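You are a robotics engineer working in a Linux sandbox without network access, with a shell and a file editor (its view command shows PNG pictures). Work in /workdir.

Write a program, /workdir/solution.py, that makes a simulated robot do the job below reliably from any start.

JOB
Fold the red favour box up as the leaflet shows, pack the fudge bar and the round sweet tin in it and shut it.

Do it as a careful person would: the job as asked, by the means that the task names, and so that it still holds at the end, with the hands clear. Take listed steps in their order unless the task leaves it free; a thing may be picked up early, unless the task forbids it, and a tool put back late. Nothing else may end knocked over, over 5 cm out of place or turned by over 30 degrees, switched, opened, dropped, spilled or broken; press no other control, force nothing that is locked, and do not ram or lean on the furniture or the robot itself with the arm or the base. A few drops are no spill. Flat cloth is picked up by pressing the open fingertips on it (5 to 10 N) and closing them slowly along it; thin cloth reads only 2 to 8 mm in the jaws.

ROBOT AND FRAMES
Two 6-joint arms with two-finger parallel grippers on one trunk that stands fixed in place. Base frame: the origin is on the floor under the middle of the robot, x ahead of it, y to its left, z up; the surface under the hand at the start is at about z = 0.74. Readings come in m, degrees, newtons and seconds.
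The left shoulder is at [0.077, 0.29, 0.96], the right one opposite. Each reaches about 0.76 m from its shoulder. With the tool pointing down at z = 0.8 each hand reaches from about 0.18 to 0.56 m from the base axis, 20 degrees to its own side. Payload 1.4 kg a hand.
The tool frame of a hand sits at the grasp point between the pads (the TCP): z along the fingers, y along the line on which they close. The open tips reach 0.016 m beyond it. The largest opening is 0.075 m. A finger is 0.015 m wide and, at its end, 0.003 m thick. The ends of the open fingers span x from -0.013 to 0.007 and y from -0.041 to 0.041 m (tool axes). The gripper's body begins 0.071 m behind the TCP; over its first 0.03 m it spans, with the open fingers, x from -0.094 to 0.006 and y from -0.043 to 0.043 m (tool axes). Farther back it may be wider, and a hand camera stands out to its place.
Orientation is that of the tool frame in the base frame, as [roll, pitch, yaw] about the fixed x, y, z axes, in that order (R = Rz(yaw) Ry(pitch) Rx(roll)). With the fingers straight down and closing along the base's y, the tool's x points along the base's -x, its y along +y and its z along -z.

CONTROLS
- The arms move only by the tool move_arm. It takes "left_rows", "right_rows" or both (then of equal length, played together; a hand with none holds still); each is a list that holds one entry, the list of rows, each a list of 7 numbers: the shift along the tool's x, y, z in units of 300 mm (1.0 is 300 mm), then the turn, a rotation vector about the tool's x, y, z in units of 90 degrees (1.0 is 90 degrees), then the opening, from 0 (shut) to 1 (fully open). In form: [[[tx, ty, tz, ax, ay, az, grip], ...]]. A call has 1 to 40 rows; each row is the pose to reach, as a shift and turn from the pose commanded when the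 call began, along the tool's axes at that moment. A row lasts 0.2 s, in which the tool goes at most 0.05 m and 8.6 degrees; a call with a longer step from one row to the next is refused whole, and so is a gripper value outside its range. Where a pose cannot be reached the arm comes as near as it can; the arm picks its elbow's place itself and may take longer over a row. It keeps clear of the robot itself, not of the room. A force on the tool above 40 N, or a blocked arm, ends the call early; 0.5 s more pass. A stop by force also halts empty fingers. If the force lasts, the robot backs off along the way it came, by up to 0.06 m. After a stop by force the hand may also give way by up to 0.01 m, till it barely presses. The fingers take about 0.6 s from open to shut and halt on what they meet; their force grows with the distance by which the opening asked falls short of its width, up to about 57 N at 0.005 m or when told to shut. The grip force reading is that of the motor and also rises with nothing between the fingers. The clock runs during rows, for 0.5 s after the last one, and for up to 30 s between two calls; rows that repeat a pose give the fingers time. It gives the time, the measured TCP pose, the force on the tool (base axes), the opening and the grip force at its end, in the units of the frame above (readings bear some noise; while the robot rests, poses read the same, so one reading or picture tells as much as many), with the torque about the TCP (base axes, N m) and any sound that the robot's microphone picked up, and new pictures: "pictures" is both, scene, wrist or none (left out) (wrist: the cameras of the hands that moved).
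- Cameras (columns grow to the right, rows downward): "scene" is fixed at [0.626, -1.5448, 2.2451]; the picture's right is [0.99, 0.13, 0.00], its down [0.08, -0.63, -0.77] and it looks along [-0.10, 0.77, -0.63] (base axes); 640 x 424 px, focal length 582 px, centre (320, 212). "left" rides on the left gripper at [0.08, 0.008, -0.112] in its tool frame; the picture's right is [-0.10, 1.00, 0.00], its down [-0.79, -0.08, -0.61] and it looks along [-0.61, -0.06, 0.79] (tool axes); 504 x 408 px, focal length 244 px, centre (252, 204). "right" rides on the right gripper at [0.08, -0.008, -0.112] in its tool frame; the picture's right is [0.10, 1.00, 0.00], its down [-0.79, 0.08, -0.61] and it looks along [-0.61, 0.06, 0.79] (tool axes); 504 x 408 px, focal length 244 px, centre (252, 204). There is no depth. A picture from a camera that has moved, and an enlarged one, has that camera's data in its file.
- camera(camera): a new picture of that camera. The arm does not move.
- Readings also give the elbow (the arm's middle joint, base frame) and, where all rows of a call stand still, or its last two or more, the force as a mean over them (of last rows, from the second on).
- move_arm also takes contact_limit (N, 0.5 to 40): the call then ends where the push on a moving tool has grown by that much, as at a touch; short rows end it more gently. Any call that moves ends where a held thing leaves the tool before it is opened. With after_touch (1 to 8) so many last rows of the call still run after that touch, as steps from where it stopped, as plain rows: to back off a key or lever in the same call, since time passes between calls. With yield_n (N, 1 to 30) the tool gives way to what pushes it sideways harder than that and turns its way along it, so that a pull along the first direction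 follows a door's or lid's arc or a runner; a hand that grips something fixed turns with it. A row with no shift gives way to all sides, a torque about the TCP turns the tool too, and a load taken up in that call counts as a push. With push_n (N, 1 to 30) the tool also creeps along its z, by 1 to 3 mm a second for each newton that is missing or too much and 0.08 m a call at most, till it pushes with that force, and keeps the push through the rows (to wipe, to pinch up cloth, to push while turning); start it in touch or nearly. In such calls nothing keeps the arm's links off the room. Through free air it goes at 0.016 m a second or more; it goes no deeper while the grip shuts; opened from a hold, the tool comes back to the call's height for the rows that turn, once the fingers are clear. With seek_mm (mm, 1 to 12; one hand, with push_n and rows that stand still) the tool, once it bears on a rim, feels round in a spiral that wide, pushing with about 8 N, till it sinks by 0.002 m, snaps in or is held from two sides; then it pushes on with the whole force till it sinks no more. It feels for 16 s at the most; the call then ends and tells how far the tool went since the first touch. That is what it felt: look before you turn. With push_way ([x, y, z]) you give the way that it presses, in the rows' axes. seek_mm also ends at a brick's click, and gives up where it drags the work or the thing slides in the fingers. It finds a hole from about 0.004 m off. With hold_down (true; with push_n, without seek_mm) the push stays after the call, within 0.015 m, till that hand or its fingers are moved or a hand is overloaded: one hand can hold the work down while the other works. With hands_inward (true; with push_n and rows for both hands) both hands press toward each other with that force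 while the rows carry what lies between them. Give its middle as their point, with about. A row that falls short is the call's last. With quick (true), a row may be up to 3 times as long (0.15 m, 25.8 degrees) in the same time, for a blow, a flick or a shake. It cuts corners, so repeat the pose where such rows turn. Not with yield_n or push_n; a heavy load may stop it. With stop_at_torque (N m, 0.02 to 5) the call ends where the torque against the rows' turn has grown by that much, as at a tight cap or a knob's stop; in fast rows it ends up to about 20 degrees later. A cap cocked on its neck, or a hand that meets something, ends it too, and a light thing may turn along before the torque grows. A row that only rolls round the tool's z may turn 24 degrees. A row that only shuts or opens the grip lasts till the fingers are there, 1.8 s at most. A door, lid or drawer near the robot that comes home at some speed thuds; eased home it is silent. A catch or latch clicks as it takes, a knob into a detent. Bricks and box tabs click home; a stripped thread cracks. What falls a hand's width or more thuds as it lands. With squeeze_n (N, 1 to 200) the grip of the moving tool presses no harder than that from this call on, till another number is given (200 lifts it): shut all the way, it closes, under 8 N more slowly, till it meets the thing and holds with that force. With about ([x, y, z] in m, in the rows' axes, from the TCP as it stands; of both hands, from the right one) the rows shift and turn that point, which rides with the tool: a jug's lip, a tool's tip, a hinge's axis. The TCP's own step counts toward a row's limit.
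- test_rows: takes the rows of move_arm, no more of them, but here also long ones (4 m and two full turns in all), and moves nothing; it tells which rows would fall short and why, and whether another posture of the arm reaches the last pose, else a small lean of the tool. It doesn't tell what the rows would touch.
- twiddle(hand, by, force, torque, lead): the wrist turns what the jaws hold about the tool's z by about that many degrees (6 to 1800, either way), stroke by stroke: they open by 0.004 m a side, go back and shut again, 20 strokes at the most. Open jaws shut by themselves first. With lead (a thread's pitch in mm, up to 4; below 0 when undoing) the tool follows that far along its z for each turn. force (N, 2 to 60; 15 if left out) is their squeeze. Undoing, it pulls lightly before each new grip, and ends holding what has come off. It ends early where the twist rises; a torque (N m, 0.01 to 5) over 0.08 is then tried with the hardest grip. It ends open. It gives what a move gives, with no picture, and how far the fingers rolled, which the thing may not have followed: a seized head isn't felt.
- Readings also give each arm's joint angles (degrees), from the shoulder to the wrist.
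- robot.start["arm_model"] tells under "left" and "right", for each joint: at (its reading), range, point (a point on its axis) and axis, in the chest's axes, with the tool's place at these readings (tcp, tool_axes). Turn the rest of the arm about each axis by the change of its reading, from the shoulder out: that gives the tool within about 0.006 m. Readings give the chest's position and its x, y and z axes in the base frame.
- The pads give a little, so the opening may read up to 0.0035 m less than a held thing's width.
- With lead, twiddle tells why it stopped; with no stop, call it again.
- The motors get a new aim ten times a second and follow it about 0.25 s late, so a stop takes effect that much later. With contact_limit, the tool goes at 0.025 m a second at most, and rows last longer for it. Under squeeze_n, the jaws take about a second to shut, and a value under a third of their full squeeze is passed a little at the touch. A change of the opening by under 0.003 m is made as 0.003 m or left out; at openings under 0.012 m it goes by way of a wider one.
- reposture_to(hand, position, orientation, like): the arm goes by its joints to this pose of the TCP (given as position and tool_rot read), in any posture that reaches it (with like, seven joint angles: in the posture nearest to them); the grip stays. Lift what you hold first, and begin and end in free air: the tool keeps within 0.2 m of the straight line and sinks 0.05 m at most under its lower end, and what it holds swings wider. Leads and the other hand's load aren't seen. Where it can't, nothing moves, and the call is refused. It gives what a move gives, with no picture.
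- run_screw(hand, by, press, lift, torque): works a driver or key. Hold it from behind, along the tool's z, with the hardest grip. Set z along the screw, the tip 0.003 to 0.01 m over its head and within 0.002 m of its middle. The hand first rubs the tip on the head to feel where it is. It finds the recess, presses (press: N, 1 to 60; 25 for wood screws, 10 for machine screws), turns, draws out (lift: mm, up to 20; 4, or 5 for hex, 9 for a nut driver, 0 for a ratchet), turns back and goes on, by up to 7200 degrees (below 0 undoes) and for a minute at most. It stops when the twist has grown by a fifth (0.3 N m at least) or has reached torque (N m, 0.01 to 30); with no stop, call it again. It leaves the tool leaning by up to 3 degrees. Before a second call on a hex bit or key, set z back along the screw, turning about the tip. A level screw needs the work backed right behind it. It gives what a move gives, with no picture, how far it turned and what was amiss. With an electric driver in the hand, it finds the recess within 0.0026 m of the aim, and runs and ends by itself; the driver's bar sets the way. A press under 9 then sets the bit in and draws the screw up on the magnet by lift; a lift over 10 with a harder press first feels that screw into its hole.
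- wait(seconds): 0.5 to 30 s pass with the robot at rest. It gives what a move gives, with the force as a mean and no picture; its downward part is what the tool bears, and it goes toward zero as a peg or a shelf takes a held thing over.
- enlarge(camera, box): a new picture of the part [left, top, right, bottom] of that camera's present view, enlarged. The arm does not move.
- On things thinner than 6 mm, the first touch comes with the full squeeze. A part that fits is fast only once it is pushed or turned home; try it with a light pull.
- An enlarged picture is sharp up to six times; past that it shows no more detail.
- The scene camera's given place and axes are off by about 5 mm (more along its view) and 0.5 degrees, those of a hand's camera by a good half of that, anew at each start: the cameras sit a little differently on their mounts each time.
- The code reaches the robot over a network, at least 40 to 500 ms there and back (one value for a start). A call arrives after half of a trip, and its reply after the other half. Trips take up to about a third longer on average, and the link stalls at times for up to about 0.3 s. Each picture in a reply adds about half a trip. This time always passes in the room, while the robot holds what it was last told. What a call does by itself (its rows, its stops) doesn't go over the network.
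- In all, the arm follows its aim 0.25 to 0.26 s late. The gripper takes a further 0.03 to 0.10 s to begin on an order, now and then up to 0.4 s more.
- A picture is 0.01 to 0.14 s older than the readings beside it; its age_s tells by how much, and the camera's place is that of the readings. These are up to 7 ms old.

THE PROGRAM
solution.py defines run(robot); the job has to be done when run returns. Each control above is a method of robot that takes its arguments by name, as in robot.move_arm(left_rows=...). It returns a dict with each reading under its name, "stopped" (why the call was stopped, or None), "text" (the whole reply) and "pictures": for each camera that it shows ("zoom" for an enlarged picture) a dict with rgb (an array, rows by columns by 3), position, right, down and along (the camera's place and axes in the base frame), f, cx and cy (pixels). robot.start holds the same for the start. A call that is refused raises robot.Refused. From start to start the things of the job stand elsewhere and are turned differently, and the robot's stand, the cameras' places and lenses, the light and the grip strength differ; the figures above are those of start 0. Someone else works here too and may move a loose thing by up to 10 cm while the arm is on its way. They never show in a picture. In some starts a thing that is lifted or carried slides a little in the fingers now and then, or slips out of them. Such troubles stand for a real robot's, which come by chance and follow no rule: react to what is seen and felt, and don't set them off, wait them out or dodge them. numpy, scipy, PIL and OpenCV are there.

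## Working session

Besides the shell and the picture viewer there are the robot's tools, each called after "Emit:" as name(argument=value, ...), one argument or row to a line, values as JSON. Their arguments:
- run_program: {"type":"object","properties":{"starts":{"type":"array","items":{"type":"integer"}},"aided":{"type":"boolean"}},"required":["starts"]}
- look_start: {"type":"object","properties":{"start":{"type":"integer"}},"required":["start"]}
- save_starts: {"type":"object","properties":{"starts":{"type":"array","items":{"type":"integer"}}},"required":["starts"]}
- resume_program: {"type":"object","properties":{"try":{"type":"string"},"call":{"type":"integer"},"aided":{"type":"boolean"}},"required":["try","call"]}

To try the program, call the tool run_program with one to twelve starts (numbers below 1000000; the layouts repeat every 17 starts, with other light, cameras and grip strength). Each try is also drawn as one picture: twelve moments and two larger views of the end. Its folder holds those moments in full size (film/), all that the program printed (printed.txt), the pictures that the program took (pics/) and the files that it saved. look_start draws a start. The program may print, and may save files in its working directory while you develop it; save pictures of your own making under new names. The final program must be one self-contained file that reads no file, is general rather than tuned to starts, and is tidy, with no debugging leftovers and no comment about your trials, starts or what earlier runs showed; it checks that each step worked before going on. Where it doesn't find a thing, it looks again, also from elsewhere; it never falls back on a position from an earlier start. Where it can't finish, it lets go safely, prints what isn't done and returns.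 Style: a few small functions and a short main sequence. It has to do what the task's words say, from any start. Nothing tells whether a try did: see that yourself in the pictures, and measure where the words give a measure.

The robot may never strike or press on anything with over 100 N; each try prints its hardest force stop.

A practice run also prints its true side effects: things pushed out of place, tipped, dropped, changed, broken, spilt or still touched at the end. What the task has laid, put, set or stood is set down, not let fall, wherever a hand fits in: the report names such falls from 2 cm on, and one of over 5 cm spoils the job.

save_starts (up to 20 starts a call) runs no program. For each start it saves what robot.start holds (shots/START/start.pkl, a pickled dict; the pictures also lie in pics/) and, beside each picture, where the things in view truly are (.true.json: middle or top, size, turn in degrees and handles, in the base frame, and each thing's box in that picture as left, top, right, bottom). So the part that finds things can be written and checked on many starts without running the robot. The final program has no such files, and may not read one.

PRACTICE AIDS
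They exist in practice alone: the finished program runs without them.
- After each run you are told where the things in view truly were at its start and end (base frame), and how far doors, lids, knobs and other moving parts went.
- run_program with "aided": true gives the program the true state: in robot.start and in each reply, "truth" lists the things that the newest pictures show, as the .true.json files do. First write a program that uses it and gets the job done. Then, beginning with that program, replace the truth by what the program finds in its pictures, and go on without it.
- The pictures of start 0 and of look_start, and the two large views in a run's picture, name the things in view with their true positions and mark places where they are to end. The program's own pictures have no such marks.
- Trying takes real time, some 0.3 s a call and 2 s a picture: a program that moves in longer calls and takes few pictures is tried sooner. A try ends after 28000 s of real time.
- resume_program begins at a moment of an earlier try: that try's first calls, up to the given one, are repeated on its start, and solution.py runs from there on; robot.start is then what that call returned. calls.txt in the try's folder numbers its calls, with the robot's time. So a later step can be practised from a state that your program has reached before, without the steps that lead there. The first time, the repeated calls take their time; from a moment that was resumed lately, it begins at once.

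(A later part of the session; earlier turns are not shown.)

```bash
cd /workdir/dev; cat src/g_folding.py; cat exp.py; cat harness.py
```

```text
# ---------------------------------------------------------------- the leaflet's steps

SLANT = unit(np.array([-32.0, 0, -33]))


def ratchet_front(arm):
    """One finger pins the floor by the front crease; the other drags the wall's rim up as the hand rolls."""
    def pinch(roll, width, jaws, down=0, above=0):
        pad = np.array([0.004, width / 2, TIP])
        hand = pose(mm(-60, -5, 1.4 + above), roll * X) @ hand_at((0, 0, 0), (-sin(15), 0, -cos(15)), X, pad)
        return Step(arm.rig.hinge("front wall") @ hand, jaws, -down * Z, pad - 0.0075 * Y * (roll < 0))

    approach(arm, pinch(-1.6, JAWS, JAWS, above=50))
    arm.move(pinch(-1.6, JAWS, JAWS, above=6))
    arm.trim()
    arm.move(pinch(-1.6, JAWS, JAWS), pinch(-1.6, JAWS, JAWS, 22))
    arm.move(pinch(-1.6, 0.069, 0.049, 22), squeeze_n=14)
    arm.move(*[pinch(roll, arm.width, 0.049, 20) for roll in (5, 25, 47)])
    arm.move(pinch(47, JAWS, JAWS, 8), pinch(47, JAWS, JAWS), pinch(-1.6, JAWS, JAWS, above=50), squeeze_n=200)
    arm.rig.expect({"front wall": max(15, arm.rig.angle("front wall") + 7)})
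    arm.rig.look()


def scoop_front(arm):
    """Get one finger under the lifted front wall and close the jaws on it."""
    def scoop(height, out, jaws, above=0):
        hand = pose(mm(0, out, above), -15 * X) @ hand_at(mm(-60, 0, height), (-sin(15), 0, -cos(15)), X)
        return Step(arm.rig.hinge("front wall") @ hand, jaws)

    arm.travel(scoop(14, 28, JAWS, 50))
    arm.move(scoop(14, 28, JAWS))
    arm.rig.expect({"front wall": 35})
    arm.move(scoop(14, 30, 0.045), scoop(33, 0, 0), scoop(33, 0, 0), scoop(33, 0, 0), pace=0.008)
    settle(arm)


def fold_front_wall(rig):
    arm = rig.left
    for _ in range(4):
        if rig.angle("front wall") < 19:
            ratchet_front(arm)
    require(rig, "front wall", 16)
    scoop_front(arm)
    bend_front(arm, (90, 3), (115, 5), (143, 12))
    rig.call("wait", seconds=2)
    bend_front(arm, (110, 0), (82, 0))
    settle(arm)
    rig.look()


def fold_back_wall(rig):
    """The left fingers slip under the far end of the tipped box and, with its floor pinned down, carry it up and over."""
    def prop(angle, give=10, out=0, off=0):
        panels = rig.panels({"back wall": angle, "lid": give})
        tuck, edge = panels["tuck flap"], mm(6, 0, -16) if angle + give < 90 else mm(-20, 0, 0)
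        poses = pose(apply(tuck, mm(-92 - out, 290, -4 - off))) @ attitudes @ pose(-edge)
        return Step(poses, 0, give / 7 * tuck[:3, 2], edge, panels, touching=True)

    hold(rig.right)
    slanted = rig.box @ hand_at((0, 0, 0), X - Z, Z)
    attitudes = ATTITUDES[(ATTITUDES * slanted)[:, :3, :3].sum((1, 2)) > 1 + 2 * cos(22)]
    low = [Step(tips_at(apply(rig.box, mm(x, 290, 12)), attitudes), panels=rig.panels({"back wall": 15})) for x in (-115, -72)]
    steps = [prop(angle) for angle in (10, 25, 45, 60, 75, 90, 105, 120)] + [prop(95, 5), prop(65, 0, 0, 10), prop(60, 0, 45, 20)]
    steps = approach(rig.left, *low, *steps)
    slip_under(rig.left, steps[:2])
    let_go(rig.right)
    pin(rig.right, (82, -30), *({"back wall": angle, "lid": 10} for angle in (90, 120)))
    rig.expect({"back wall": 60, "lid": 0})
    rig.left.move(*steps[2:])
    rig.right.move(Step(rig.right.tool))
    rig.look()
    require(rig, "back wall", 48)


def fold_ears(arm, far, least):
    for end, y, front in (("back", 102, 92), ("front", -92, 82)):
        ear = f"{arm.hand} {end} ear"
        if arm.rig.angle(ear) < least + 3:
            hold(arm.other, front)
            sweep(arm, ear, (155 * arm.side, y), far)
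            require(arm.rig, ear, least)


def flap(arm, outer, top, inner):
    """The angles of the three creases of a side flap, and of the ears that it pushes in."""
    ears = {f"{arm.hand} {end} ear": 90 for end in ("front", "back") if outer > 70}
    return {f"{arm.hand} outer wall": outer, f"{arm.hand} wall top": top, f"{arm.hand} inner wall": inner} | ears


def raise_flap(arm):
    rig = arm.rig
    hold(arm.other, 75)
    steps = [Step(tips_at(apply(rig.box, mm(x * arm.side, 0, z))), panels=rig.panels(flap(arm, *angles)))
             for x, z, angles in ((268, 14, (0, 0, 0)), (192, 14, (30, 4, 3)), (188, 40, (34, 8, 7)))]
    steps += [pushing(rig, f"{arm.hand} inner wall", (x * arm.side, 0), flap(arm, *angles), push, off)
              for x, angles, push, off in ((200, (42, 6, 5), 1, 0), (203, (60, 7, 6), 1.5, 0), (205, (78, 8, 7), 2, 0),
                                           (205, (96, 10, 8), 2.5, 0), (205, (70, 3, 2), 0, 0), (205, (42, 0, 0), 0, 8))]
    steps = approach(arm, *steps)
    slip_under(arm, steps[:2])
    rig.expect(flap(arm, 45, 3, 2))
    arm.move(*steps[2:], pace=0.012)
    rig.look()
    require(rig, f"{arm.hand} outer wall", 28)


def prop_walls(rig):
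    """Stand the front and the back wall upright, and keep them so with the fingers' slanted edges on their left ears."""
    def bar(angle, push=0, above=0, raised=11):
        """One edge on the back ear, with its wall at this angle, and the other this far up over the front ear."""
        place = apply(inv(rig.box) @ rig.panels({"back wall": angle})["left back ear"], mm(-132, 127.5, 0))
        radial = unit((place - mm(0, 66.5, 0)) * (0, 1, 1))
        force = (push > 0) * np.cross(X, radial) * resistance(rig, "back wall", angle) / 0.068 - push * radial
        hand = pose(place + above * Z, -raised * X) @ hand_at((0, 0, 0), (sin(50), 0, -cos(50)), X, mm(-30, -40.5, -11))
        return Step(rig.box @ hand, JAWS, rig.box[:3, :3] @ force, mm(-30, -37.5, -11))

    arm = rig.left
    hold(rig.right, 91)
    approach(arm, bar(rig.angle("back wall"), above=0.02))
    arm.trim()
    start = rig.angle("back wall")
    arm.move(bar(start, 0, 0.003), bar(start, 10), bar(start / 2 + 46, 12), bar(93, 14), bar(92, 15, raised=0),
             bar(92, raised=0)._replace(force=-30 * Z, point=mm(-30, 0, -11)), pace=0.005)
    let_go(rig.right)
    rig.expect({"front wall": 89, "back wall": 90})
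    rig.look()
    require(rig, "front wall", 83)
    require(rig, "back wall", 83)


def roll_flap(arm):
    """The leading finger rolls the inner wall over the ears while the other backs the outer wall; then the jaws nip both."""
    rig, inner, out = arm.rig, f"{arm.hand} inner wall", arm.side * arm.rig.box[:3, 0]
    now, steps = [rig.angle(crease) for crease in flap(arm, 0, 0, 0)], []
    for x, off, angles, jaws, inward, down, tolerance in (
            (216, 12, now, 0, 0, 0, 70), (214, 0, (58, 10, 8), 0.02, 2, 0, 60), (213, 0, (78, 20, 12), 0.06, 2, 1, 45),
            (212, 0, (91, 50, 12), JAWS, 2, 2, 30), (211, 0, (91, 76, 13), JAWS, 2, 3, 20),
            (212, 0, (91, 95, 25), JAWS, 1, 3, 0), (214, 0, (90, 95, 48), 0.058, 0, 3, 0)):
        panels = rig.panels(flap(arm, *np.maximum(angles, now)))
        place = apply(panels[inner], mm(x * arm.side, 0, -1.4 - off))
        steps.append(one_finger(place, out, jaws, -inward * out - down * Z, panels, tolerance))
    for x, z, angle, jaws, down in ((80, 18, 62, 0.034, 3), (100, 12, 90, 0.01, 0)):
        place = apply(rig.box, mm(x * arm.side, 0, z))
        steps.append(one_finger(place, out, jaws, -down * Z, rig.panels(flap(arm, 90, 90, angle))))
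    steps = approach(arm, *steps)
    nip = steps[-1].pose
    rig.expect(flap(arm, 90, 70, 108))
    arm.move(*steps, Step(nip), Step(nip), pace=0.012)
    nipped = arm.width
    arm.move(Step(nip, 0.04), Step(pose(0.06 * Z) @ nip, 0.04))
    if not 0.006 < nipped < 0.0105:
        raise Failed(f"the {inner} has not gone over the ears")


def seat_tabs(arm):
    """Stroke the double wall down in a light grip, which sinks its tabs, and press its top flat with the slanted edges."""
    rig, box = arm.rig, arm.rig.box
    attitudes = closing_along(box[:3, 0])
    grips = tips_at(apply(box, mm(104.7 * arm.side, -10, 42)), attitudes[attitudes[:, 2, 2] < -cos(40)])
    grip = arm.begin(Step(pose(0.04 * Z) @ grips, 0.04), Step(grips, 0.01, -10 * Z, touching=True, holding=True))[0].pose
    arm.move(Step(grip, 0.03), Step(grip), squeeze_n=7)
    arm.move(Step(grip, 0, -12 * Z), Step(grip, 0, -24 * Z), Step(pose(-0.005 * Z) @ grip, 0, -27 * Z))
    arm.move(Step(arm.tool), Step(arm.tool, 0.03), Step(pose(0.04 * Z) @ grip, 0.03), squeeze_n=200)
    slants, edge = ATTITUDES[:, :3, :3] @ SLANT @ box[:3, :3], mm(-18, 0, 1)
    attitudes = ATTITUDES[(arm.side * slants[:, 0] > 0.5) & (abs(slants[:, 2] - 0.15) < 0.15)]
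    tops = pose(apply(box, mm(101 * arm.side, 0, 68))) @ attitudes @ pose(-edge)
    above, top = approach(arm, Step(pose(0.02 * Z) @ tops), Step(tops, 0, -10 * Z, edge, touching=True, holding=True))
    arm.trim()
    arm.move(top._replace(force=-5 * Z), top, top._replace(force=-22 * Z))
    arm.move(Step(arm.tool), above)


def lock_side(arm):
    rig, clicks = arm.rig, arm.rig.clicks
    roll_flap(arm)
    rig.known |= flap(arm, 90, 90, 90) | {"front wall": 90, "back wall": 90}
    rig.bent.clear()
    for _ in range(3):
        seat_tabs(arm)
        if rig.clicks >= clicks + 2:
            return
    raise Failed(f"the {arm.hand} tabs have not clicked home")


def fold_wing(arm):
    rig, wing = arm.rig, f"{arm.hand} lid wing"
    hold(arm.other)
    if rig.angle(wing) < 30:
        twist(arm, wing, (130 * arm.side, 205), 98)
    sweep(arm, wing, (141 * arm.side, 195), 178)
    require(rig, wing, 80)


def fold_tuck(rig):
    hold(rig.left)
    twist(rig.right, "tuck flap", (72, 297), 108)
    require(rig, "tuck flap", 40)


def closing_force(rig, place, torque, radial):
    """The force at this place that turns the lid with this torque and also pushes toward its hinge."""
    arm = (apply(inv(rig.box), place) - mm(0, 66.5, 65)) * (0, 1, 1)
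    return rig.box[:3, :3] @ (np.cross(X, arm) * torque / (arm @ arm) - radial * unit(arm)) * (radial > 0)


def lower_lid(arm):
    """Bend the lid forward, so that it rests low enough for the jaws to span its tuck flap."""
    rig, at, tuck = arm.rig, (0, 277), arm.rig.angle("tuck flap")
    steps = [pushing(rig, "tuck flap", at, off=15)]
    for lid, give, radial in ((0, 3, 3), (12, 8, 4), (25, 6, 3), (35, 4, 2), (45, 4, 2), (54, 4, 2)):
        step = pushing(rig, "tuck flap", at, {"lid": max(lid, rig.angle("lid")), "tuck flap": tuck + give})
        steps.append(step._replace(force=closing_force(rig, apply(step.pose[0], TIP * Z), 0.35, radial)))
    steps += [pushing(rig, "tuck flap", at, {"lid": lid}, off=off) for lid, off in ((40, 0), (25, 3), (20, 15))]
    steps = approach(arm, *steps)
    rig.expect({"lid": 28})
    arm.move(*steps, pace=0.012)
    rig.look()
    require(rig, "lid", 15)


def brace(arm):
    """Stand the shut fingers on the table behind the box, with their flank against the top of the back wall."""
    rig, back, fingers = arm.rig, arm.rig.box[:3, 1], BALL_SIDE != 0
    poses = tips_at(-CARD / 2 * Z)
    balls = apply(poses, BALL_CENTRE[fingers]) - np.outer(BALL_RADIUS[fingers], Y)
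    flanks = balls[np.arange(len(poses)), (balls[..., 1] + (balls[..., 2] > 0.066)).argmin(1)]
    poses[:, :2, 3] += mm(10, 66) - flanks[:, :2]
    poses = rig.box @ poses[(flanks[:, 2] > 0.04) & (apply(poses, TIP * Z)[:, 1] > 0.076)]
    stand, = arm.plan(Step(poses, 0, -10 * Z, panels=rig.panels(moved=pose(-0.01 * back)), touching=True))
    *near, stand = approach(arm, *(stand._replace(pose=pose(out * back + up * Z) @ stand.pose, force=0 * Z)
                                   for out, up in ((0.02, 0.02), (0.008, 0.006), (0, 0.005), (0, 0))))
    arm.move(*near)
    arm.trim()
    arm.move(stand, stand._replace(force=-18 * Z))
    return near[0]


def shut_lid(rig):
    """One finger curls the tuck flap in while the other holds the lid's edge; they lead it into the box and press it home."""
    arm, tuck = rig.right, rig.angle("tuck flap")

    def cage(lid, tuck, radial, jaws, slope, off=0):
        panels = rig.panels({"lid": lid, "tuck flap": tuck})
        place = apply(panels["tuck flap"], mm(20, 292.7, -1.4 - off))
        toward = rig.box[:3, :3] @ (0, cos(slope), sin(slope))
        return one_finger(place, toward, jaws, closing_force(rig, place, 0.2, radial), panels)

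    def press(lid, tuck, down, jaws, slope, off=0):
        panels = rig.panels({"lid": lid, "tuck flap": tuck})
        toward = rig.box[:3, :3] @ (0, -cos(slope), -sin(slope))
        return one_finger(apply(panels["lid"], mm(20, 224, -1.4 - off)), toward, jaws, -down * Z, panels)

    if rig.angle("lid") < 20:
        lower_lid(arm)
    lid = rig.angle("lid")
    steps = [cage(*row) for row in ((lid, tuck, 0, 0.05, 35, 15), (lid, tuck, 1, 0.05, 35), (38, tuck + 8, 2, 0.05, 25),
                                    (41, 85, 6, 0.05, 25), (43, 105, 7, 0.042, 25), (45, 126, 8, 0.03, 25),
                                    (58, 126, 8, 0.032, 31), (73, 118, 8, 0.038, 37))]
    steps += [press(*row) for row in ((75, 101, 3, 0.045, 22), (78, 98, 3, 0.055, 5), (90, 90, 5, 0.06, 0),
                                      (90, 90, 14, 0.06, 0), (90, 90, 0, 0.06, 0), (90, 90, 0, 0.06, 0, 40))]
    steps = approach(arm, *steps)
    arm.move(*steps[:3], pace=0.008)
    rig.expect({"lid": 38, "tuck flap": tuck + 8})
    clear = brace(rig.left)
    arm.move(*steps[3:5], pace=0.008)
    arm.trim()
    rig.expect({"lid": 90, "tuck flap": 90})
    arm.move(*steps[5:12], pace=0.008)
    arm.move(*steps[12:])
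    rig.left.move(Step(rig.left.tool), clear)


def stages(rig):
    for name in TODO: globals()['st_'+name](rig);mark(rig,name)
def st_cal(rig): find_blank(rig)
def st_sur(rig):
    B=rig.box[:3,3]
    for a,p,t in((rig.right,(.3,B[1]-.4,1.02),(.45,B[1]-.4,TABLE)),(rig.left,(.36,B[1]+.1,1.04),(.5,B[1]+.15,TABLE))): watch(a,p,np.array(t))
    rig.look();stand_by(rig.right)
def st_front(rig): fold_front_wall(rig)
B=(.38,.21,-90);C=(.42,.19,-90);D=(.42,.17,-52)
A=(.36,.2,-55)
def st_toA(rig): carry(rig.left,on_table(*A))
def st_toB(rig): hold(rig.right,88);carry(rig.right,on_table(*B))
def st_back(rig): fold_back_wall(rig)
def st_ears(rig): fold_ears(rig.left,148,64);fold_ears(rig.right,148,64)
def st_rr(rig): raise_flap(rig.right)
def st_bars(rig): prop_walls(rig)
def st_sr(rig): lock_side(rig.right)

# ================= dev harness
import builtins,pickle,base64,zlib,traceback,time,sys,copy
from PIL import Image
np.set_printoptions(precision=1,suppress=True,linewidth=200)
_log=open('log.txt','w');DEV=dict(n=0,T={},k=0);CHEAT=0;FILM=SPLIT=()
def print(*a): builtins.print(*a,file=_log,flush=True)
def LOCAL(rig): return type(rig.robot).__name__=='Sim'
def abbr(n): return ''.join(w[0] for w in n.split())
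def I(v): return ' '.join(str(int(round(x))) for x in v)
def caller(skip=('approach','begin','<genexpr>','watch','_look','_plan','_move')):
    f=sys._getframe(2)
    while f.f_code.co_name in skip: f=f.f_back
    return f.f_code.co_name
_call=Rig.call
def _logged(rig,control,**kw):
    r=_call(rig,control,**kw);DEV['n']+=1
    for x in r.get('truth',[]): DEV['T'][x['name'].replace('red favour box ','')]=dict(x,n=DEV['n'])
    for l in r.get('text','').split('\n'):
        if l and not l.startswith(('clock','left_','right_','chest')) and not any(k in l for k in('joints allow','as was asked','its own','taken','stops so far')): print('!NOTE',DEV['n'],l[:150].replace('; the commanded pose is now the measured one',''))
    if r.get('stopped') and LOCAL(rig): print('!STOP',r['stopped'])
    return r
Rig.call=_logged
def tbox():
    b=DEV['T']['red favour box'];return pose(b['centre'],b['yaw']*Z)
def tang(c): return DEV['T'].get(c,{}).get('now',0)
def tstr(every=False):
    if 'red favour box' not in DEV['T']: return ''
    b=DEV['T']['red favour box'];old=DEV.setdefault('old',{});o=f"[{b['centre'][0]*1000:.0f} {b['centre'][1]*1000:.0f} {b['yaw']:.0f}"+(f" z{b['centre'][2]*1000-741.4:.0f} t{b.get('tilt')}]" if b.get('tilt') else ']')
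    if not every and o==old.get('box'): o=''
    else: old['box']=o
    for c in CREASES:
        if abs(tang(c)-(0 if every else old.get(c,0)))>1.9: o+=f" {abbr(c)}:{tang(c):.0f}";old[c]=tang(c)
    return o
def estr(rig): return '('+I(rig.tracker.state[[0,1,5]]*(1000,1000,1))+') '+' '.join(f"{abbr(c)}:{rig.angle(c):.0f}" for c in CREASES if c not in rig.known)
def show(arm,tag='',pt=TIP*Z):
    rig=arm.rig;B=inv(rig.box);t=''
    if LOCAL(rig): t=' '.join(f"{a}/{abbr(b) if b in PANELS else b}={f:.0f}" for (a,b),f in rig.robot.touch.items() if f>.5 and a[0]==arm.hand[0].upper() and not(b=='front wall' and f>45));rig.robot.touch.clear()
    print('.',DEV['n'],tag,arm.hand[0],I(apply(B@arm.tool,pt)*1000),'e',I((apply(B@arm.tool,pt)-apply(B@arm.goal,pt))*1000),'F',I(B[:3,:3]@rig.readings[arm.hand+'_ft_force']),f"w{arm.width*1000:.1f}",tstr(),t)
def save(im,name=None):
    DEV['k']+=1;Image.fromarray(im).save(f"{name or 'z'}{DEV['k']}.png")
EYE=(.15,.55,.3)
def zoom(rig,at=(0,.03,.06),half=.2):
    if LOCAL(rig): save(rig.robot.view(apply(rig.box,np.add(at,EYE)),apply(rig.box,at),150*norm(EYE)/half))
_m=Arm.move
def _move(arm,*steps,**k):
    for part in [[s] for s in steps] if caller() in SPLIT else [steps]:
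        try: _m(arm,*part,**k)
        finally:
            show(arm,caller()[-9:]+(' <'+I(-10*part[0].pose[:3,2]@arm.rig.box[:3,:3])+'|'+I(10*part[0].pose[:3,0]@arm.rig.box[:3,:3])+'>' if caller() in SPLIT else ''),part[-1].point)
            if caller() in FILM: zoom(arm.rig)
Arm.move=_move
_p=Arm.plan
def _plan(arm,*steps):
    S=_p(arm,*steps);c=[arm.strain(s)[1][:,0] for s in S]
    if np.max(c)>15: print('?' if np.max(c)<100 else '!','plan',caller(),arm.hand[0],*[f'{i}:'+''.join(f'{n}{v:.0f}' for n,v in zip('jch',r) if v>15) for i,r in enumerate(c) if r.max()>15])
    return S
Arm.plan=_plan
def digest(rgb): return zlib.crc32(np.ascontiguousarray(rgb[::7,::7]).tobytes())
_V=View.__init__
def _view(v,camera,picture,arms):
    _V(v,camera,picture,arms);DEV.setdefault('views',[]).append((camera,{k:digest(x) if k=='rgb' else x for k,x in picture.items()},arms))
View.__init__=_view
def freeze(rig):
    return dict(dev=DEV,arms=[{k:v for k,v in a.__dict__.items() if k!='rig'} for a in rig.arms],tracker=rig.tracker.__dict__,room=rig.room.__dict__,
            rig={k:v for k,v in rig.__dict__.items() if k not in('robot','readings','left','right','arms','tracker','room')},readings={k:v for k,v in rig.readings.items() if k not in('pictures','truth','arm_model')})
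_l=Rig.look;_f=Tracker.fit
def _fit(t,*a):
    r=_f(t,*a);DEV['fit']=r[2].sum(1),r[3].sum(1);return r
Tracker.fit=_fit
def _look(rig,*a,**k):
    st=freeze(rig);st.pop('room');st=copy.deepcopy(st);t=rig.tracker;err=views=None
    try: views=_l(rig,*a,**k)
    except Failed as e: err=e
    st.update(views=DEV.pop('views'),T=DEV['T'],after=t.state,caller=caller());pickle.dump(st,open(f"look{DEV['n']:04d}.pkl",'wb'))
    q=' '.join(f'{b}/{a}' for a,b in zip(*DEV['fit']))
    if 'red favour box' not in DEV['T']: print('!' if err else '+',DEV['n'],'look',caller(),q,estr(rig))
    else:
        true=np.r_[tbox()[:2,3],turn_of(tbox())[2]];d=t.state[[0,1,5]]-true
        if caller()=='find_blank': DEV['off']=d*(1,1,0)
        d=(d-DEV['off'])*(1000,1000,1);bad=[c for c in CREASES if abs(rig.angle(c)-tang(c))>5 and DEV['T'].get(c,{}).get('n',0)>DEV['n']-3 and rig.known.get(c)!=90]
        wrong=err or bad or (abs(d)>(4,4,2)).any()
        print('!' if wrong else '+',DEV['n'],'look',caller(),q,'LOST'*bool(err),'d',I(d),*[f"{abbr(c)}:{rig.angle(c):.0f}/{tang(c):.0f}" for c in CREASES if c in bad or c in st['rig']['bent']])
        if CHEAT and wrong:
            t.__dict__.update(st['tracker']);t.state[[0,1,5]]=true+DEV['off'];rig.bent=set();err=None
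            for c in CREASES:
                if c not in rig.known: t.state[slot(c)]=tang(c)
    if err: raise err
    return views
Rig.look=_look
def mark(rig,name):
    pickle.dump(freeze(rig),open(f'mark_{name}.pkl','wb'));print('MARK',name,DEV['n'],f"t={rig.readings['clock']:.0f}",tstr(True) or estr(rig))
    if LOCAL(rig): pickle.dump(rig.robot,open(f'sim_{name}.pkl','wb'))
def restore(robot,st):
    rig=Rig.__new__(Rig);rig.__dict__.update(st['rig']);rig.robot=robot;rig.readings=st['readings'];DEV.update(st['dev']);DEV['k']=0
    rig.tracker=Tracker.__new__(Tracker);rig.tracker.__dict__.update(st['tracker']);rig.room=Room();rig.room.__dict__.update(st.get('room',{}))
    rig.left,rig.right=rig.arms=Arm.__new__(Arm),Arm.__new__(Arm)
    for a,d in zip(rig.arms,st['arms']): a.__dict__.update(d);a.rig=rig
    return rig
def run(robot):
    if RESUME:
        marks=pickle.loads(zlib.decompress(base64.b64decode(RESUME)))
        rig=restore(robot,min(marks,key=lambda m:sum(norm(np.subtract(m['readings'][k],robot.start[k])) for k in('left_position','right_position'))))
    else:
        rig=Rig(robot)
        for x in robot.start.get('truth',[]): DEV['T'][x['name'].replace('red favour box ','')]=x
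    try: stages(rig)
    except Exception: print('!',(lambda t:t.strip().split(chr(10))[-1] if "Failed:" in t else t[-700:])(traceback.format_exc(-3)));show(rig.left);show(rig.right);zoom(rig)
_follow=Arm.follow
def _checked(arm,rows,**o):
    q=np.array([r[0] for r in rows]);m=np.minimum(q-LOWEST,HIGHEST-q).min(0)
    if m.min()<0: print('!LIMIT',arm.hand,m)
    return _follow(arm,rows,**o)
Arm.follow=_checked
```

```bash
cd /workdir/dev; cat src/b_vision.py; cat go.py; cat ed.py; cat last.sh; ls /workdir/runs | tail -3; ls /workdir
```

```text
# ---------------------------------------------------------------- seeing the box

FLOOR, ANGLES = slice(0, 6), slice(6, 22)
ERRORS = {"left": slice(22, 40), "right": slice(40, 58)}
JITTER = {"left": slice(58, 64), "right": slice(64, 70)}
MOUNT = {"left": slice(70, 76), "right": slice(76, 82), "scene": slice(82, 88)}
ERROR_SPREAD = np.r_[0.01, 0.005, 0.004, 0.4, 0.7, 0.3, [0.4] * 3, [2.5] * 3, 0.001, 0.05, 0.1, 0.4, 0.6, 0.001]
JITTER_SPREAD = np.repeat([0.0006, 0.13], 3)
MOUNT_SPREAD = np.repeat([0.003, 0.25], 3)
FINGER_OUTLINE = np.array([(7, 19, -43.3), (6.5, 7.5, -14.9), (6.1, 2.4, 13.3), (4.7, 2.2, 16), (3.6, 0.2, 16),
                           (-11.1, -0.1, 7.8), (-45.3, 1.6, -33.1)]) / 1000
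BEAM_BALLS = np.linspace((0.09, -0.45, 0.88), (0.09, 0.45, 0.88), 25)


def dots_along(corners, spacing):
    """Evenly spaced points on a polyline, and its direction at each."""
    dots = [(a + (b - a) * (i + 0.5) / n, unit(b - a)) for a, b in zip(corners, corners[1:])
            for n in [max(1, round(norm(b - a) / spacing))] for i in range(n)]
    return np.array(dots).transpose(1, 0, 2)


def beside(name, points):
    """How far these points of the flat blank lie outside a panel's outline."""
    outline = PANELS[name].outline
    out = unit((np.roll(outline, -1, 0) - outline) @ spin(Z, 90)[:3, :3])
    return (out @ np.swapaxes(points, -1, -2) - (outline * out).sum(1)[:, None]).max(-2)


def rim_of(name):
    """Points round a panel, the rim's direction at each, and whether it is a cut edge rather than a crease."""
    outline = PANELS[name].outline
    points, along = dots_along(np.r_[outline, outline[:1]], 0.008)
    joined = [other for other in PANELS if name == PANELS[other].parent or other == PANELS[name].parent]
    return points, along, np.all([beside(other, points + 0.001 * np.cross(along, Z)) > 0 for other in joined], 0)


RIMS = {name: rim_of(name) for name in PANELS}
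RIM_PANEL = np.concatenate([[name] * len(rim[0]) for name, rim in RIMS.items()])
RIM_CUT = np.concatenate([rim[2] for rim in RIMS.values()])
FINGER_RIM = dots_along(FINGER_OUTLINE, 0.005)


def redness(rgb):
    r, g, b = np.moveaxis(rgb.astype(np.float32), -1, 0)
    return (r - g - np.maximum(g - b, 0)) / (r + g + 20)


def sample(image, pixels):
    """The image's values at a two-dimensional array of pixels; NaN outside it."""
    return cv2.remap(np.float32(image), np.float32(pixels), None, cv2.INTER_LINEAR, borderValue=(np.nan,) * 3)


def box_rims(poses):
    """For panel poses in a camera's frame: points round the faces it sees, their directions and the faces' normals."""
    rims = []
    for name, T in poses.items():
        points, along, _ = RIMS[name]
        face = -np.sign((T[..., :3, 3] * T[..., :3, 2]).sum(-1))[..., None, None]
        normal = face * T[..., None, :3, 2] + 0 * points
        rims.append((apply(T, points) + normal * CARD / 2, face * (apply(T, along) - T[..., None, :3, 3]), normal))
    return [np.concatenate(part, -2) for part in zip(*rims)]


def cast_on_box(poses, rays):
    """How far along each ray the box lies, and whether it is red there: the lid's outside is not."""
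    depth, red = np.full(rays.shape[:-1], np.inf), np.zeros(rays.shape[:-1], bool)
    for name, T in poses.items():
        eye, way = inv(T)[..., None, :3, 3], rays @ T[..., :3, :3]
        far = -eye[..., 2] / (way[..., 2] + 1e-12)
        hit = (far > 0) & (far < depth) & (beside(name, eye + way * far[..., None]) < 0)
        depth, red = np.where(hit, far, depth), np.where(hit, (name != "lid") | (eye[..., 2] > 0), red)
    return depth, red


def edge_offsets(strength, steps):
    """Where each row of edge strengths peaks, and whether it has a clear peak."""
    strength = np.nan_to_num(strength).clip(0)
    peak = (strength * (1 - 0.5 * abs(steps) / abs(steps).max())).argmax(1)
    weight = strength**2 * (abs(np.arange(len(steps)) - peak[:, None]) <= 3)
    return weight @ steps / (weight.sum(1) + 1e-9), weight.max(1) > 6**2


class View:
    """A picture, with the motor angles and jaw widths of both arms when it was taken."""

    def __init__(self, camera, picture, arms):
        self.camera, self.arms = camera, arms
        self.rgb, self.focal = picture["rgb"], picture["f"]
        self.centre = np.array([picture["cx"], picture["cy"]]) - 0.5
        self.red = redness(cv2.GaussianBlur(self.rgb, (0, 0), 0.7)) > 0.2
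        soft = cv2.GaussianBlur(np.float32(self.red), (0, 0), 1.5)
        outward = bearing(*np.gradient(-soft))
        border = self.red & ~ndimage.binary_erosion(self.red, border_value=1) & (soft > 0.4)
        self.to_border = np.array([cv2.distanceTransform(np.uint8(~border | (cos(outward - way) < cos(25))), cv2.DIST_L2, 3)
                                   for way in range(0, 360, 20)])
        self.cover = np.full(self.red.shape, np.inf, np.float32)

    def project(self, points):
        return points[..., :2] / np.maximum(points[..., 2:], 0.005) * self.focal + self.centre

    def rays(self, pixels):
        return np.concatenate([(pixels - self.centre) / self.focal, np.ones_like(pixels[..., :1])], -1)

    def index(self, pixels):
        return tuple((pixels[..., 1 - i] + 0.5).clip(0, self.red.shape[i] - 1).astype(int) for i in (0, 1))

    def shows(self, points):
        """Whether these points (camera frame) are in the picture and not behind the robot."""
        return (points[..., 2] > 0.04) & (points[..., 2] < self.cover[self.index(self.project(points))])

    def draw_robot(self, balls, radii):
        self.cover[:] = np.inf
        for i in np.argsort(-balls[:, 2]):
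            if balls[i, 2] > radii[i] + 0.01:
                size = self.focal * radii[i] * norm(balls[i]) / balls[i, 2]**2
                cv2.circle(self.cover, self.project(balls[i]).astype(int).tolist(), int(min(size, 150)), balls[i, 2], -1)
        cv2.rectangle(self.cover, (0, 0), self.red.shape[::-1], 0, 8)

    def edges(self, points, along):
        """The pixels of these rim points and the way out of the rim at each."""
        pixels = self.project(points)
        return pixels, unit(self.project(points + 0.001 * along) - pixels) @ np.array([[0, 1], [-1, 0]])

    def due(self, poses):
        """The rim points that have to show as a border of red, and those of them that have red again beyond."""
        points, along, normal = box_rims(poses)
        pixels, out = self.edges(points, along)
        cut = ((self.project(points - normal * CARD) - pixels) * out).sum(-1)
        beyond, red_beyond = cast_on_box(poses, self.rays(pixels + (5 + cut.clip(0))[..., None] * out))
        within, red_within = cast_on_box(poses, self.rays(pixels + (cut - 2)[..., None] * out))
        plain = (np.minimum(within, beyond) > points[..., 2] - 0.008) & red_within & self.shows(points)
        return plain & (~red_beyond | RIM_CUT & (cut > 1.2)), red_beyond

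    def support(self, points, along, tolerance):
        """How well the picture bears out each rim point, from 1 down to -1."""
        pixels, out = self.edges(points, along)
        reach = np.maximum(self.focal * tolerance / points[..., 2].clip(0.04), 2)
        way = np.round(bearing(out[..., 1], out[..., 0]) / 20).astype(int) % 18
        miss = self.to_border[(way, *self.index(pixels))].clip(max=1e4) / reach
        filled = self.red[self.index(pixels - reach[..., None] * out)]
        return self.shows(points) * ((1 - miss**2).clip(-0.5) - 0.5 * ~filled)

    def match(self, pixels, out, red_beyond, reach):
        """Look within `reach` pixels of each rim point of the box, and then of the fingers, for the real edge."""
        steps, n = np.arange(-reach - 6, reach + 6.1, 0.5), len(red_beyond)
        rgb = sample(self.rgb, pixels[:, None] + steps[:, None] * out[:, None])
        red, level, chroma = redness(rgb), rgb[..., 0], rgb[..., 0] - rgb[..., 1]

        def at(values, shift):
            return values[:, 12 + shift:values.shape[1] - 12 + shift]

        leaves_card = (at(red, -4) > 0.2) & (at(level, 12) > 0.3 * at(level, -4))
        leaves_card[:n] &= red_beyond[:, None] | (at(red, 12)[:n] < 0.12)
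        leaves_finger = (at(red, -5) < 0.2) & (at(level, 4) > 1.6 * at(level, -4))
        strength = np.r_[((at(chroma, -1) - at(chroma, 1)) * leaves_card)[:n],
                         ((at(level, 1) - at(level, -1)) * leaves_finger)[n:]]
        return edge_offsets(strength, steps[12:-12])


def floor_pose(state):
    return pose(state[..., :3]) @ spin(Z, state[..., 5]) @ spin(Y, state[..., 4]) @ spin(X, state[..., 3])


class Tracker:
    """A Kalman filter for the box's pose, its crease angles and the errors of the arms and the cameras.

    It is fed with the edges of the box and of the fingers in the pictures.
    """

    def __init__(self, mounts):
        self.mounts, self.state = mounts, np.zeros(88)
        self.doubt = np.diag(np.r_[[1] * 22, ERROR_SPREAD, ERROR_SPREAD, JITTER_SPREAD, JITTER_SPREAD,
                                   MOUNT_SPREAD, MOUNT_SPREAD, 2.5 * MOUNT_SPREAD]**2)

    def links(self, hand, joints):
        return true_links(hand, joints, self.state[ERRORS[hand]])

    def reset(self, index, spread, value=None):
        """Forget what was known of these entries of the state."""
        index = np.arange(len(self.state))[index]
        self.doubt[index] = self.doubt[:, index] = 0
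        self.doubt[index, index] = np.square(spread)
        if value is not None:
            self.state[index] = value

    def mount(self, view, state):
        return self.mounts[view.camera] @ pose(*np.split(state[..., MOUNT[view.camera]], 2, -1))

    def camera(self, view, state):
        if view.camera == "scene":
            return self.mount(view, state)
        tool = true_links(view.camera, view.arms[view.camera][0], state[..., ERRORS[view.camera]])[..., -1, :, :]
        return tool @ pose(*np.split(state[..., JITTER[view.camera]], 2, -1)) @ self.mount(view, state)

    def hide_robot(self, view):
        balls = [hull(self.links(hand, joints), width) for hand, (joints, width) in view.arms.items()]
        radii = [BALL_RADIUS + (0.003 if hand == view.camera else 0.01) for hand in view.arms]
        view.draw_robot(apply(inv(self.camera(view, self.state)), np.vstack([*balls, BEAM_BALLS])),
                        np.hstack([*radii, np.full(len(BEAM_BALLS), 0.065)]))

    def panels_seen(self, view, state):
        return panel_poses(inv(self.camera(view, state)) @ floor_pose(state), state[..., ANGLES].T)

    def edges(self, view, state):
        """The pixels of the rims of the box and of the fingers, and the way out at each."""
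        rims, T = [box_rims(self.panels_seen(view, state))[:2]], inv(self.mount(view, state))
        if view.camera != "scene" and view.arms[view.camera][1] > 0.07:
            for side in (1, -1):
                rims.append((apply(T, (FINGER_RIM[0] + view.arms[view.camera][1] / 2 * Y) * (1, side, 1)),
                             apply(T, side * FINGER_RIM[1] * (1, side, 1)) - T[..., None, :3, 3]))
        return view.edges(*(np.concatenate(part, -2) for part in zip(*rims)))

    def search(self, views, state, far, turn):
        """The state with the box slid, by up to `far` and `turn`, to where it fits the pictures best."""
        rims = []
        for view in views:
            poses = self.panels_seen(view, state)
            points, along = (part[view.due(poses)[0]][::2] for part in box_rims(poses)[:2])
            rims.append((view, inv(self.camera(view, state)), apply(inv(poses["floor"]), points), along @ poses["floor"][:3, :3]))

        def scores(states, tolerance):
            return sum(view.support(apply(T, points), apply(T, along) - T[:, None, :3, 3], tolerance).sum(1)
                       for view, eye, points, along in rims for T in [eye @ floor_pose(states)])

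        best, spread = state[None], np.array([far, far, turn])
        for tolerance in [t for t in (0.03, 0.015, 0.008) if t < far] + [0.004]:
            count = int(np.clip(3 * np.prod(2 * spread / tolerance) / 300, 400, 40000))
            states = best[np.arange(count) % len(best)]
            states[len(best):, [0, 1, 5]] += RANDOM.uniform(-spread, spread, (count - len(best), 3))
            ranks = np.argsort(-np.concatenate([scores(part, tolerance) for part in np.array_split(states, count // 400)]), kind="stable")
            best, spread = states[ranks[:8]], tolerance * np.array([0.8, 0.8, 250])
        return best[0]

    def scan(self, views, state, crease):
        """The state with this crease at the angle that fits the pictures best."""
        index = ANGLES.start + CREASES.index(crease)
        change = np.r_[0, np.arange(0, 125, 3) - state[index]]
        states = state + np.outer(change, np.eye(len(state))[index])
        score = -np.minimum((change / 8)**2, 5)
        for view in views:
            poses = self.panels_seen(view, states)
            score += (view.support(*box_rims(poses)[:2], 0.004) * view.due(poses)[0]).sum(1)
        return states[score.argmax()]

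    def measure(self, view, state, reach):
        """The edges' offsets from where they are due, their slopes by the state, and the rim points due and found."""
        due, red_beyond = view.due(self.panels_seen(view, state))
        pixels, out = self.edges(view, state + 1e-5 * np.eye(len(state) + 1, len(state), -1))
        offset, seen = view.match(pixels[0], out[0], red_beyond, reach)
        seen[:len(due)] &= due
        slopes = ((pixels[1:, seen] - pixels[0, seen]) * out[0, seen]).sum(2).T / 1e-5
        return offset[seen], slopes, due[None], (seen & (abs(offset) < 2))[None, :len(due)]

    def fit(self, views, guess, reaches):
        """The state near `guess` that fits the pictures, its covariance, and the rim points due and found in each."""
        state, prior = guess, inv(self.doubt)
        for reach in reaches:
            offset, J, due, found = map(np.concatenate, zip(*(self.measure(view, state, reach) for view in views)))
            step = np.zeros(len(state))
            for _ in range(4):
                weight = 1 / (1 + (reach / 4)**2 + 3 * (offset - J @ step)**2)
                doubt = inv(prior + J.T * weight @ J)
                step = doubt @ (J.T @ (weight * offset) + prior @ (guess - state))
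            state = state + step
        return state, doubt, due, found


"""go.py real|local START[,START] stage,stage [from=mark[@rundir]] [set=code] [k=v sim options]"""
import sys,os,glob,zlib,base64,pickle,re,time
os.environ['OPENBLAS_NUM_THREADS']='1'
sys.path.insert(0,'/workdir/dev')
mode,starts,todo=sys.argv[1],sys.argv[2].split(','),sys.argv[3].split(',');opt=dict(a.split('=',1) for a in sys.argv[4:]);start=int(starts[0])
frm=opt.pop('from',None);cols=int(opt.pop('cols',4));exp=opt.pop('exp','exp.py');show=opt.pop('v','.?!M');wd=opt.pop('wd',f'/tmp/loc{start}');res=''
if frm:
    M=[]
    for s in starts:
        if mode=='local': f=f'{wd}/mark_{frm}.pkl'
        else: f=sorted(glob.glob(f"/workdir/runs/{frm.split('@')[1] if '@' in frm else ''}*_start{s}/mark_{frm.split('@')[0]}.pkl"))[-1]
        M.append(pickle.load(open(f,'rb')))
        if mode=='real': print('resume try',f.split('/')[-2],'call',M[-1]['dev']['n'])
    res=base64.b64encode(zlib.compress(pickle.dumps(M))).decode()
src=''.join(open(f).read() for f in sorted(glob.glob('/workdir/dev/src/*.py')))+open('/workdir/dev/harness.py').read()+open('/workdir/dev/'+exp).read()+f'\nTODO={todo!r}\nRESUME={res!r}\n'+opt.pop('set','')+'\n'
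if mode=='real': open('/workdir/solution.py','w').write(src);sys.exit()
import sim,util
os.makedirs(wd,exist_ok=True);os.chdir(wd)
for f in glob.glob('*.png')+glob.glob('look*'): os.remove(f)
open('prog.py','w').write(src);t0=time.time()
robot=pickle.load(open(f'sim_{frm}.pkl','rb')) if frm else sim.Sim(start,**{k:eval(v) for k,v in opt.items()})
G={};exec(compile(src,wd+'/prog.py','exec'),G);G['run'](robot)
print(''.join(l for l in open('log.txt') if (l[0] in show or l[0] not in '.+?!M') and not re.match(r'\. \d+ (end_front|let_go)',l)),f'real {time.time()-t0:.0f}s')
f=sorted(glob.glob('z*.png'),key=lambda s:int(re.findall(r'\d+',s)[0]))
if f: util.montage(f,cols,'/workdir/pics/z.png')
"""edit helpers: fn(file,text) replaces/adds top-level defs or methods by name; sub(file,a,b)"""
import re,glob
def path(f): return glob.glob(f'/workdir/dev/src/{f}_*.py')[0] if len(f)==1 else '/workdir/dev/'+f
def sub(f,a,b):
    s=open(path(f)).read();assert s.count(a)==1,(s.count(a),a);open(path(f),'w').write(s.replace(a,b))
def span(s,name,ind):
    m=re.search(rf'^{ind}(def|class) {name}\b',s,re.M);assert m,name
    e=re.compile(rf'\n+(?=^ {{0,{len(ind)}}}[^\s]|\Z)',re.M).search(s,m.end());return m.start(),e.start()
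def fn(f,text,name=None):
    text=text.strip('\n');ind,_,nm=re.match(r'( *)(def|class) (\w+)',text).groups();s=open(path(f)).read();i,j=span(s,name or nm,ind);open(path(f),'w').write(s[:i]+text+s[j:])
def rm(f,name,ind=''):
    s=open(path(f)).read();i,j=span(s,name,ind);open(path(f),'w').write(s[:i]+s[j:].lstrip('\n'))
def show(f,*names):
    s=open(path(f)).read()
    for n in names:
        ind=re.search(rf'^( *)(def|class) {n}\b',s,re.M)[1];i,j=span(s,n,ind);print(s[i:j])
#!/bin/bash
# print last run's output and make a montage of its z*.png
d=$(ls -d /workdir/runs/* | sort -V | tail -1); echo $d
[ -z "$Q" ] && cut -c1-${W:-260} $d/log.txt
cd /workdir/dev; python3 -c "
from util import *
import re
f=sorted(glob.glob('$d/z*.png'),key=lambda s:[int(x) for x in re.findall(r'\d+',os.path.basename(s))])
if f: montage(f,${1:-3},'/workdir/pics/z.png',${2:-1})
"
048_start15
049_start15
050_start15
dev
pics
runs
shots
solution.py
start0
```

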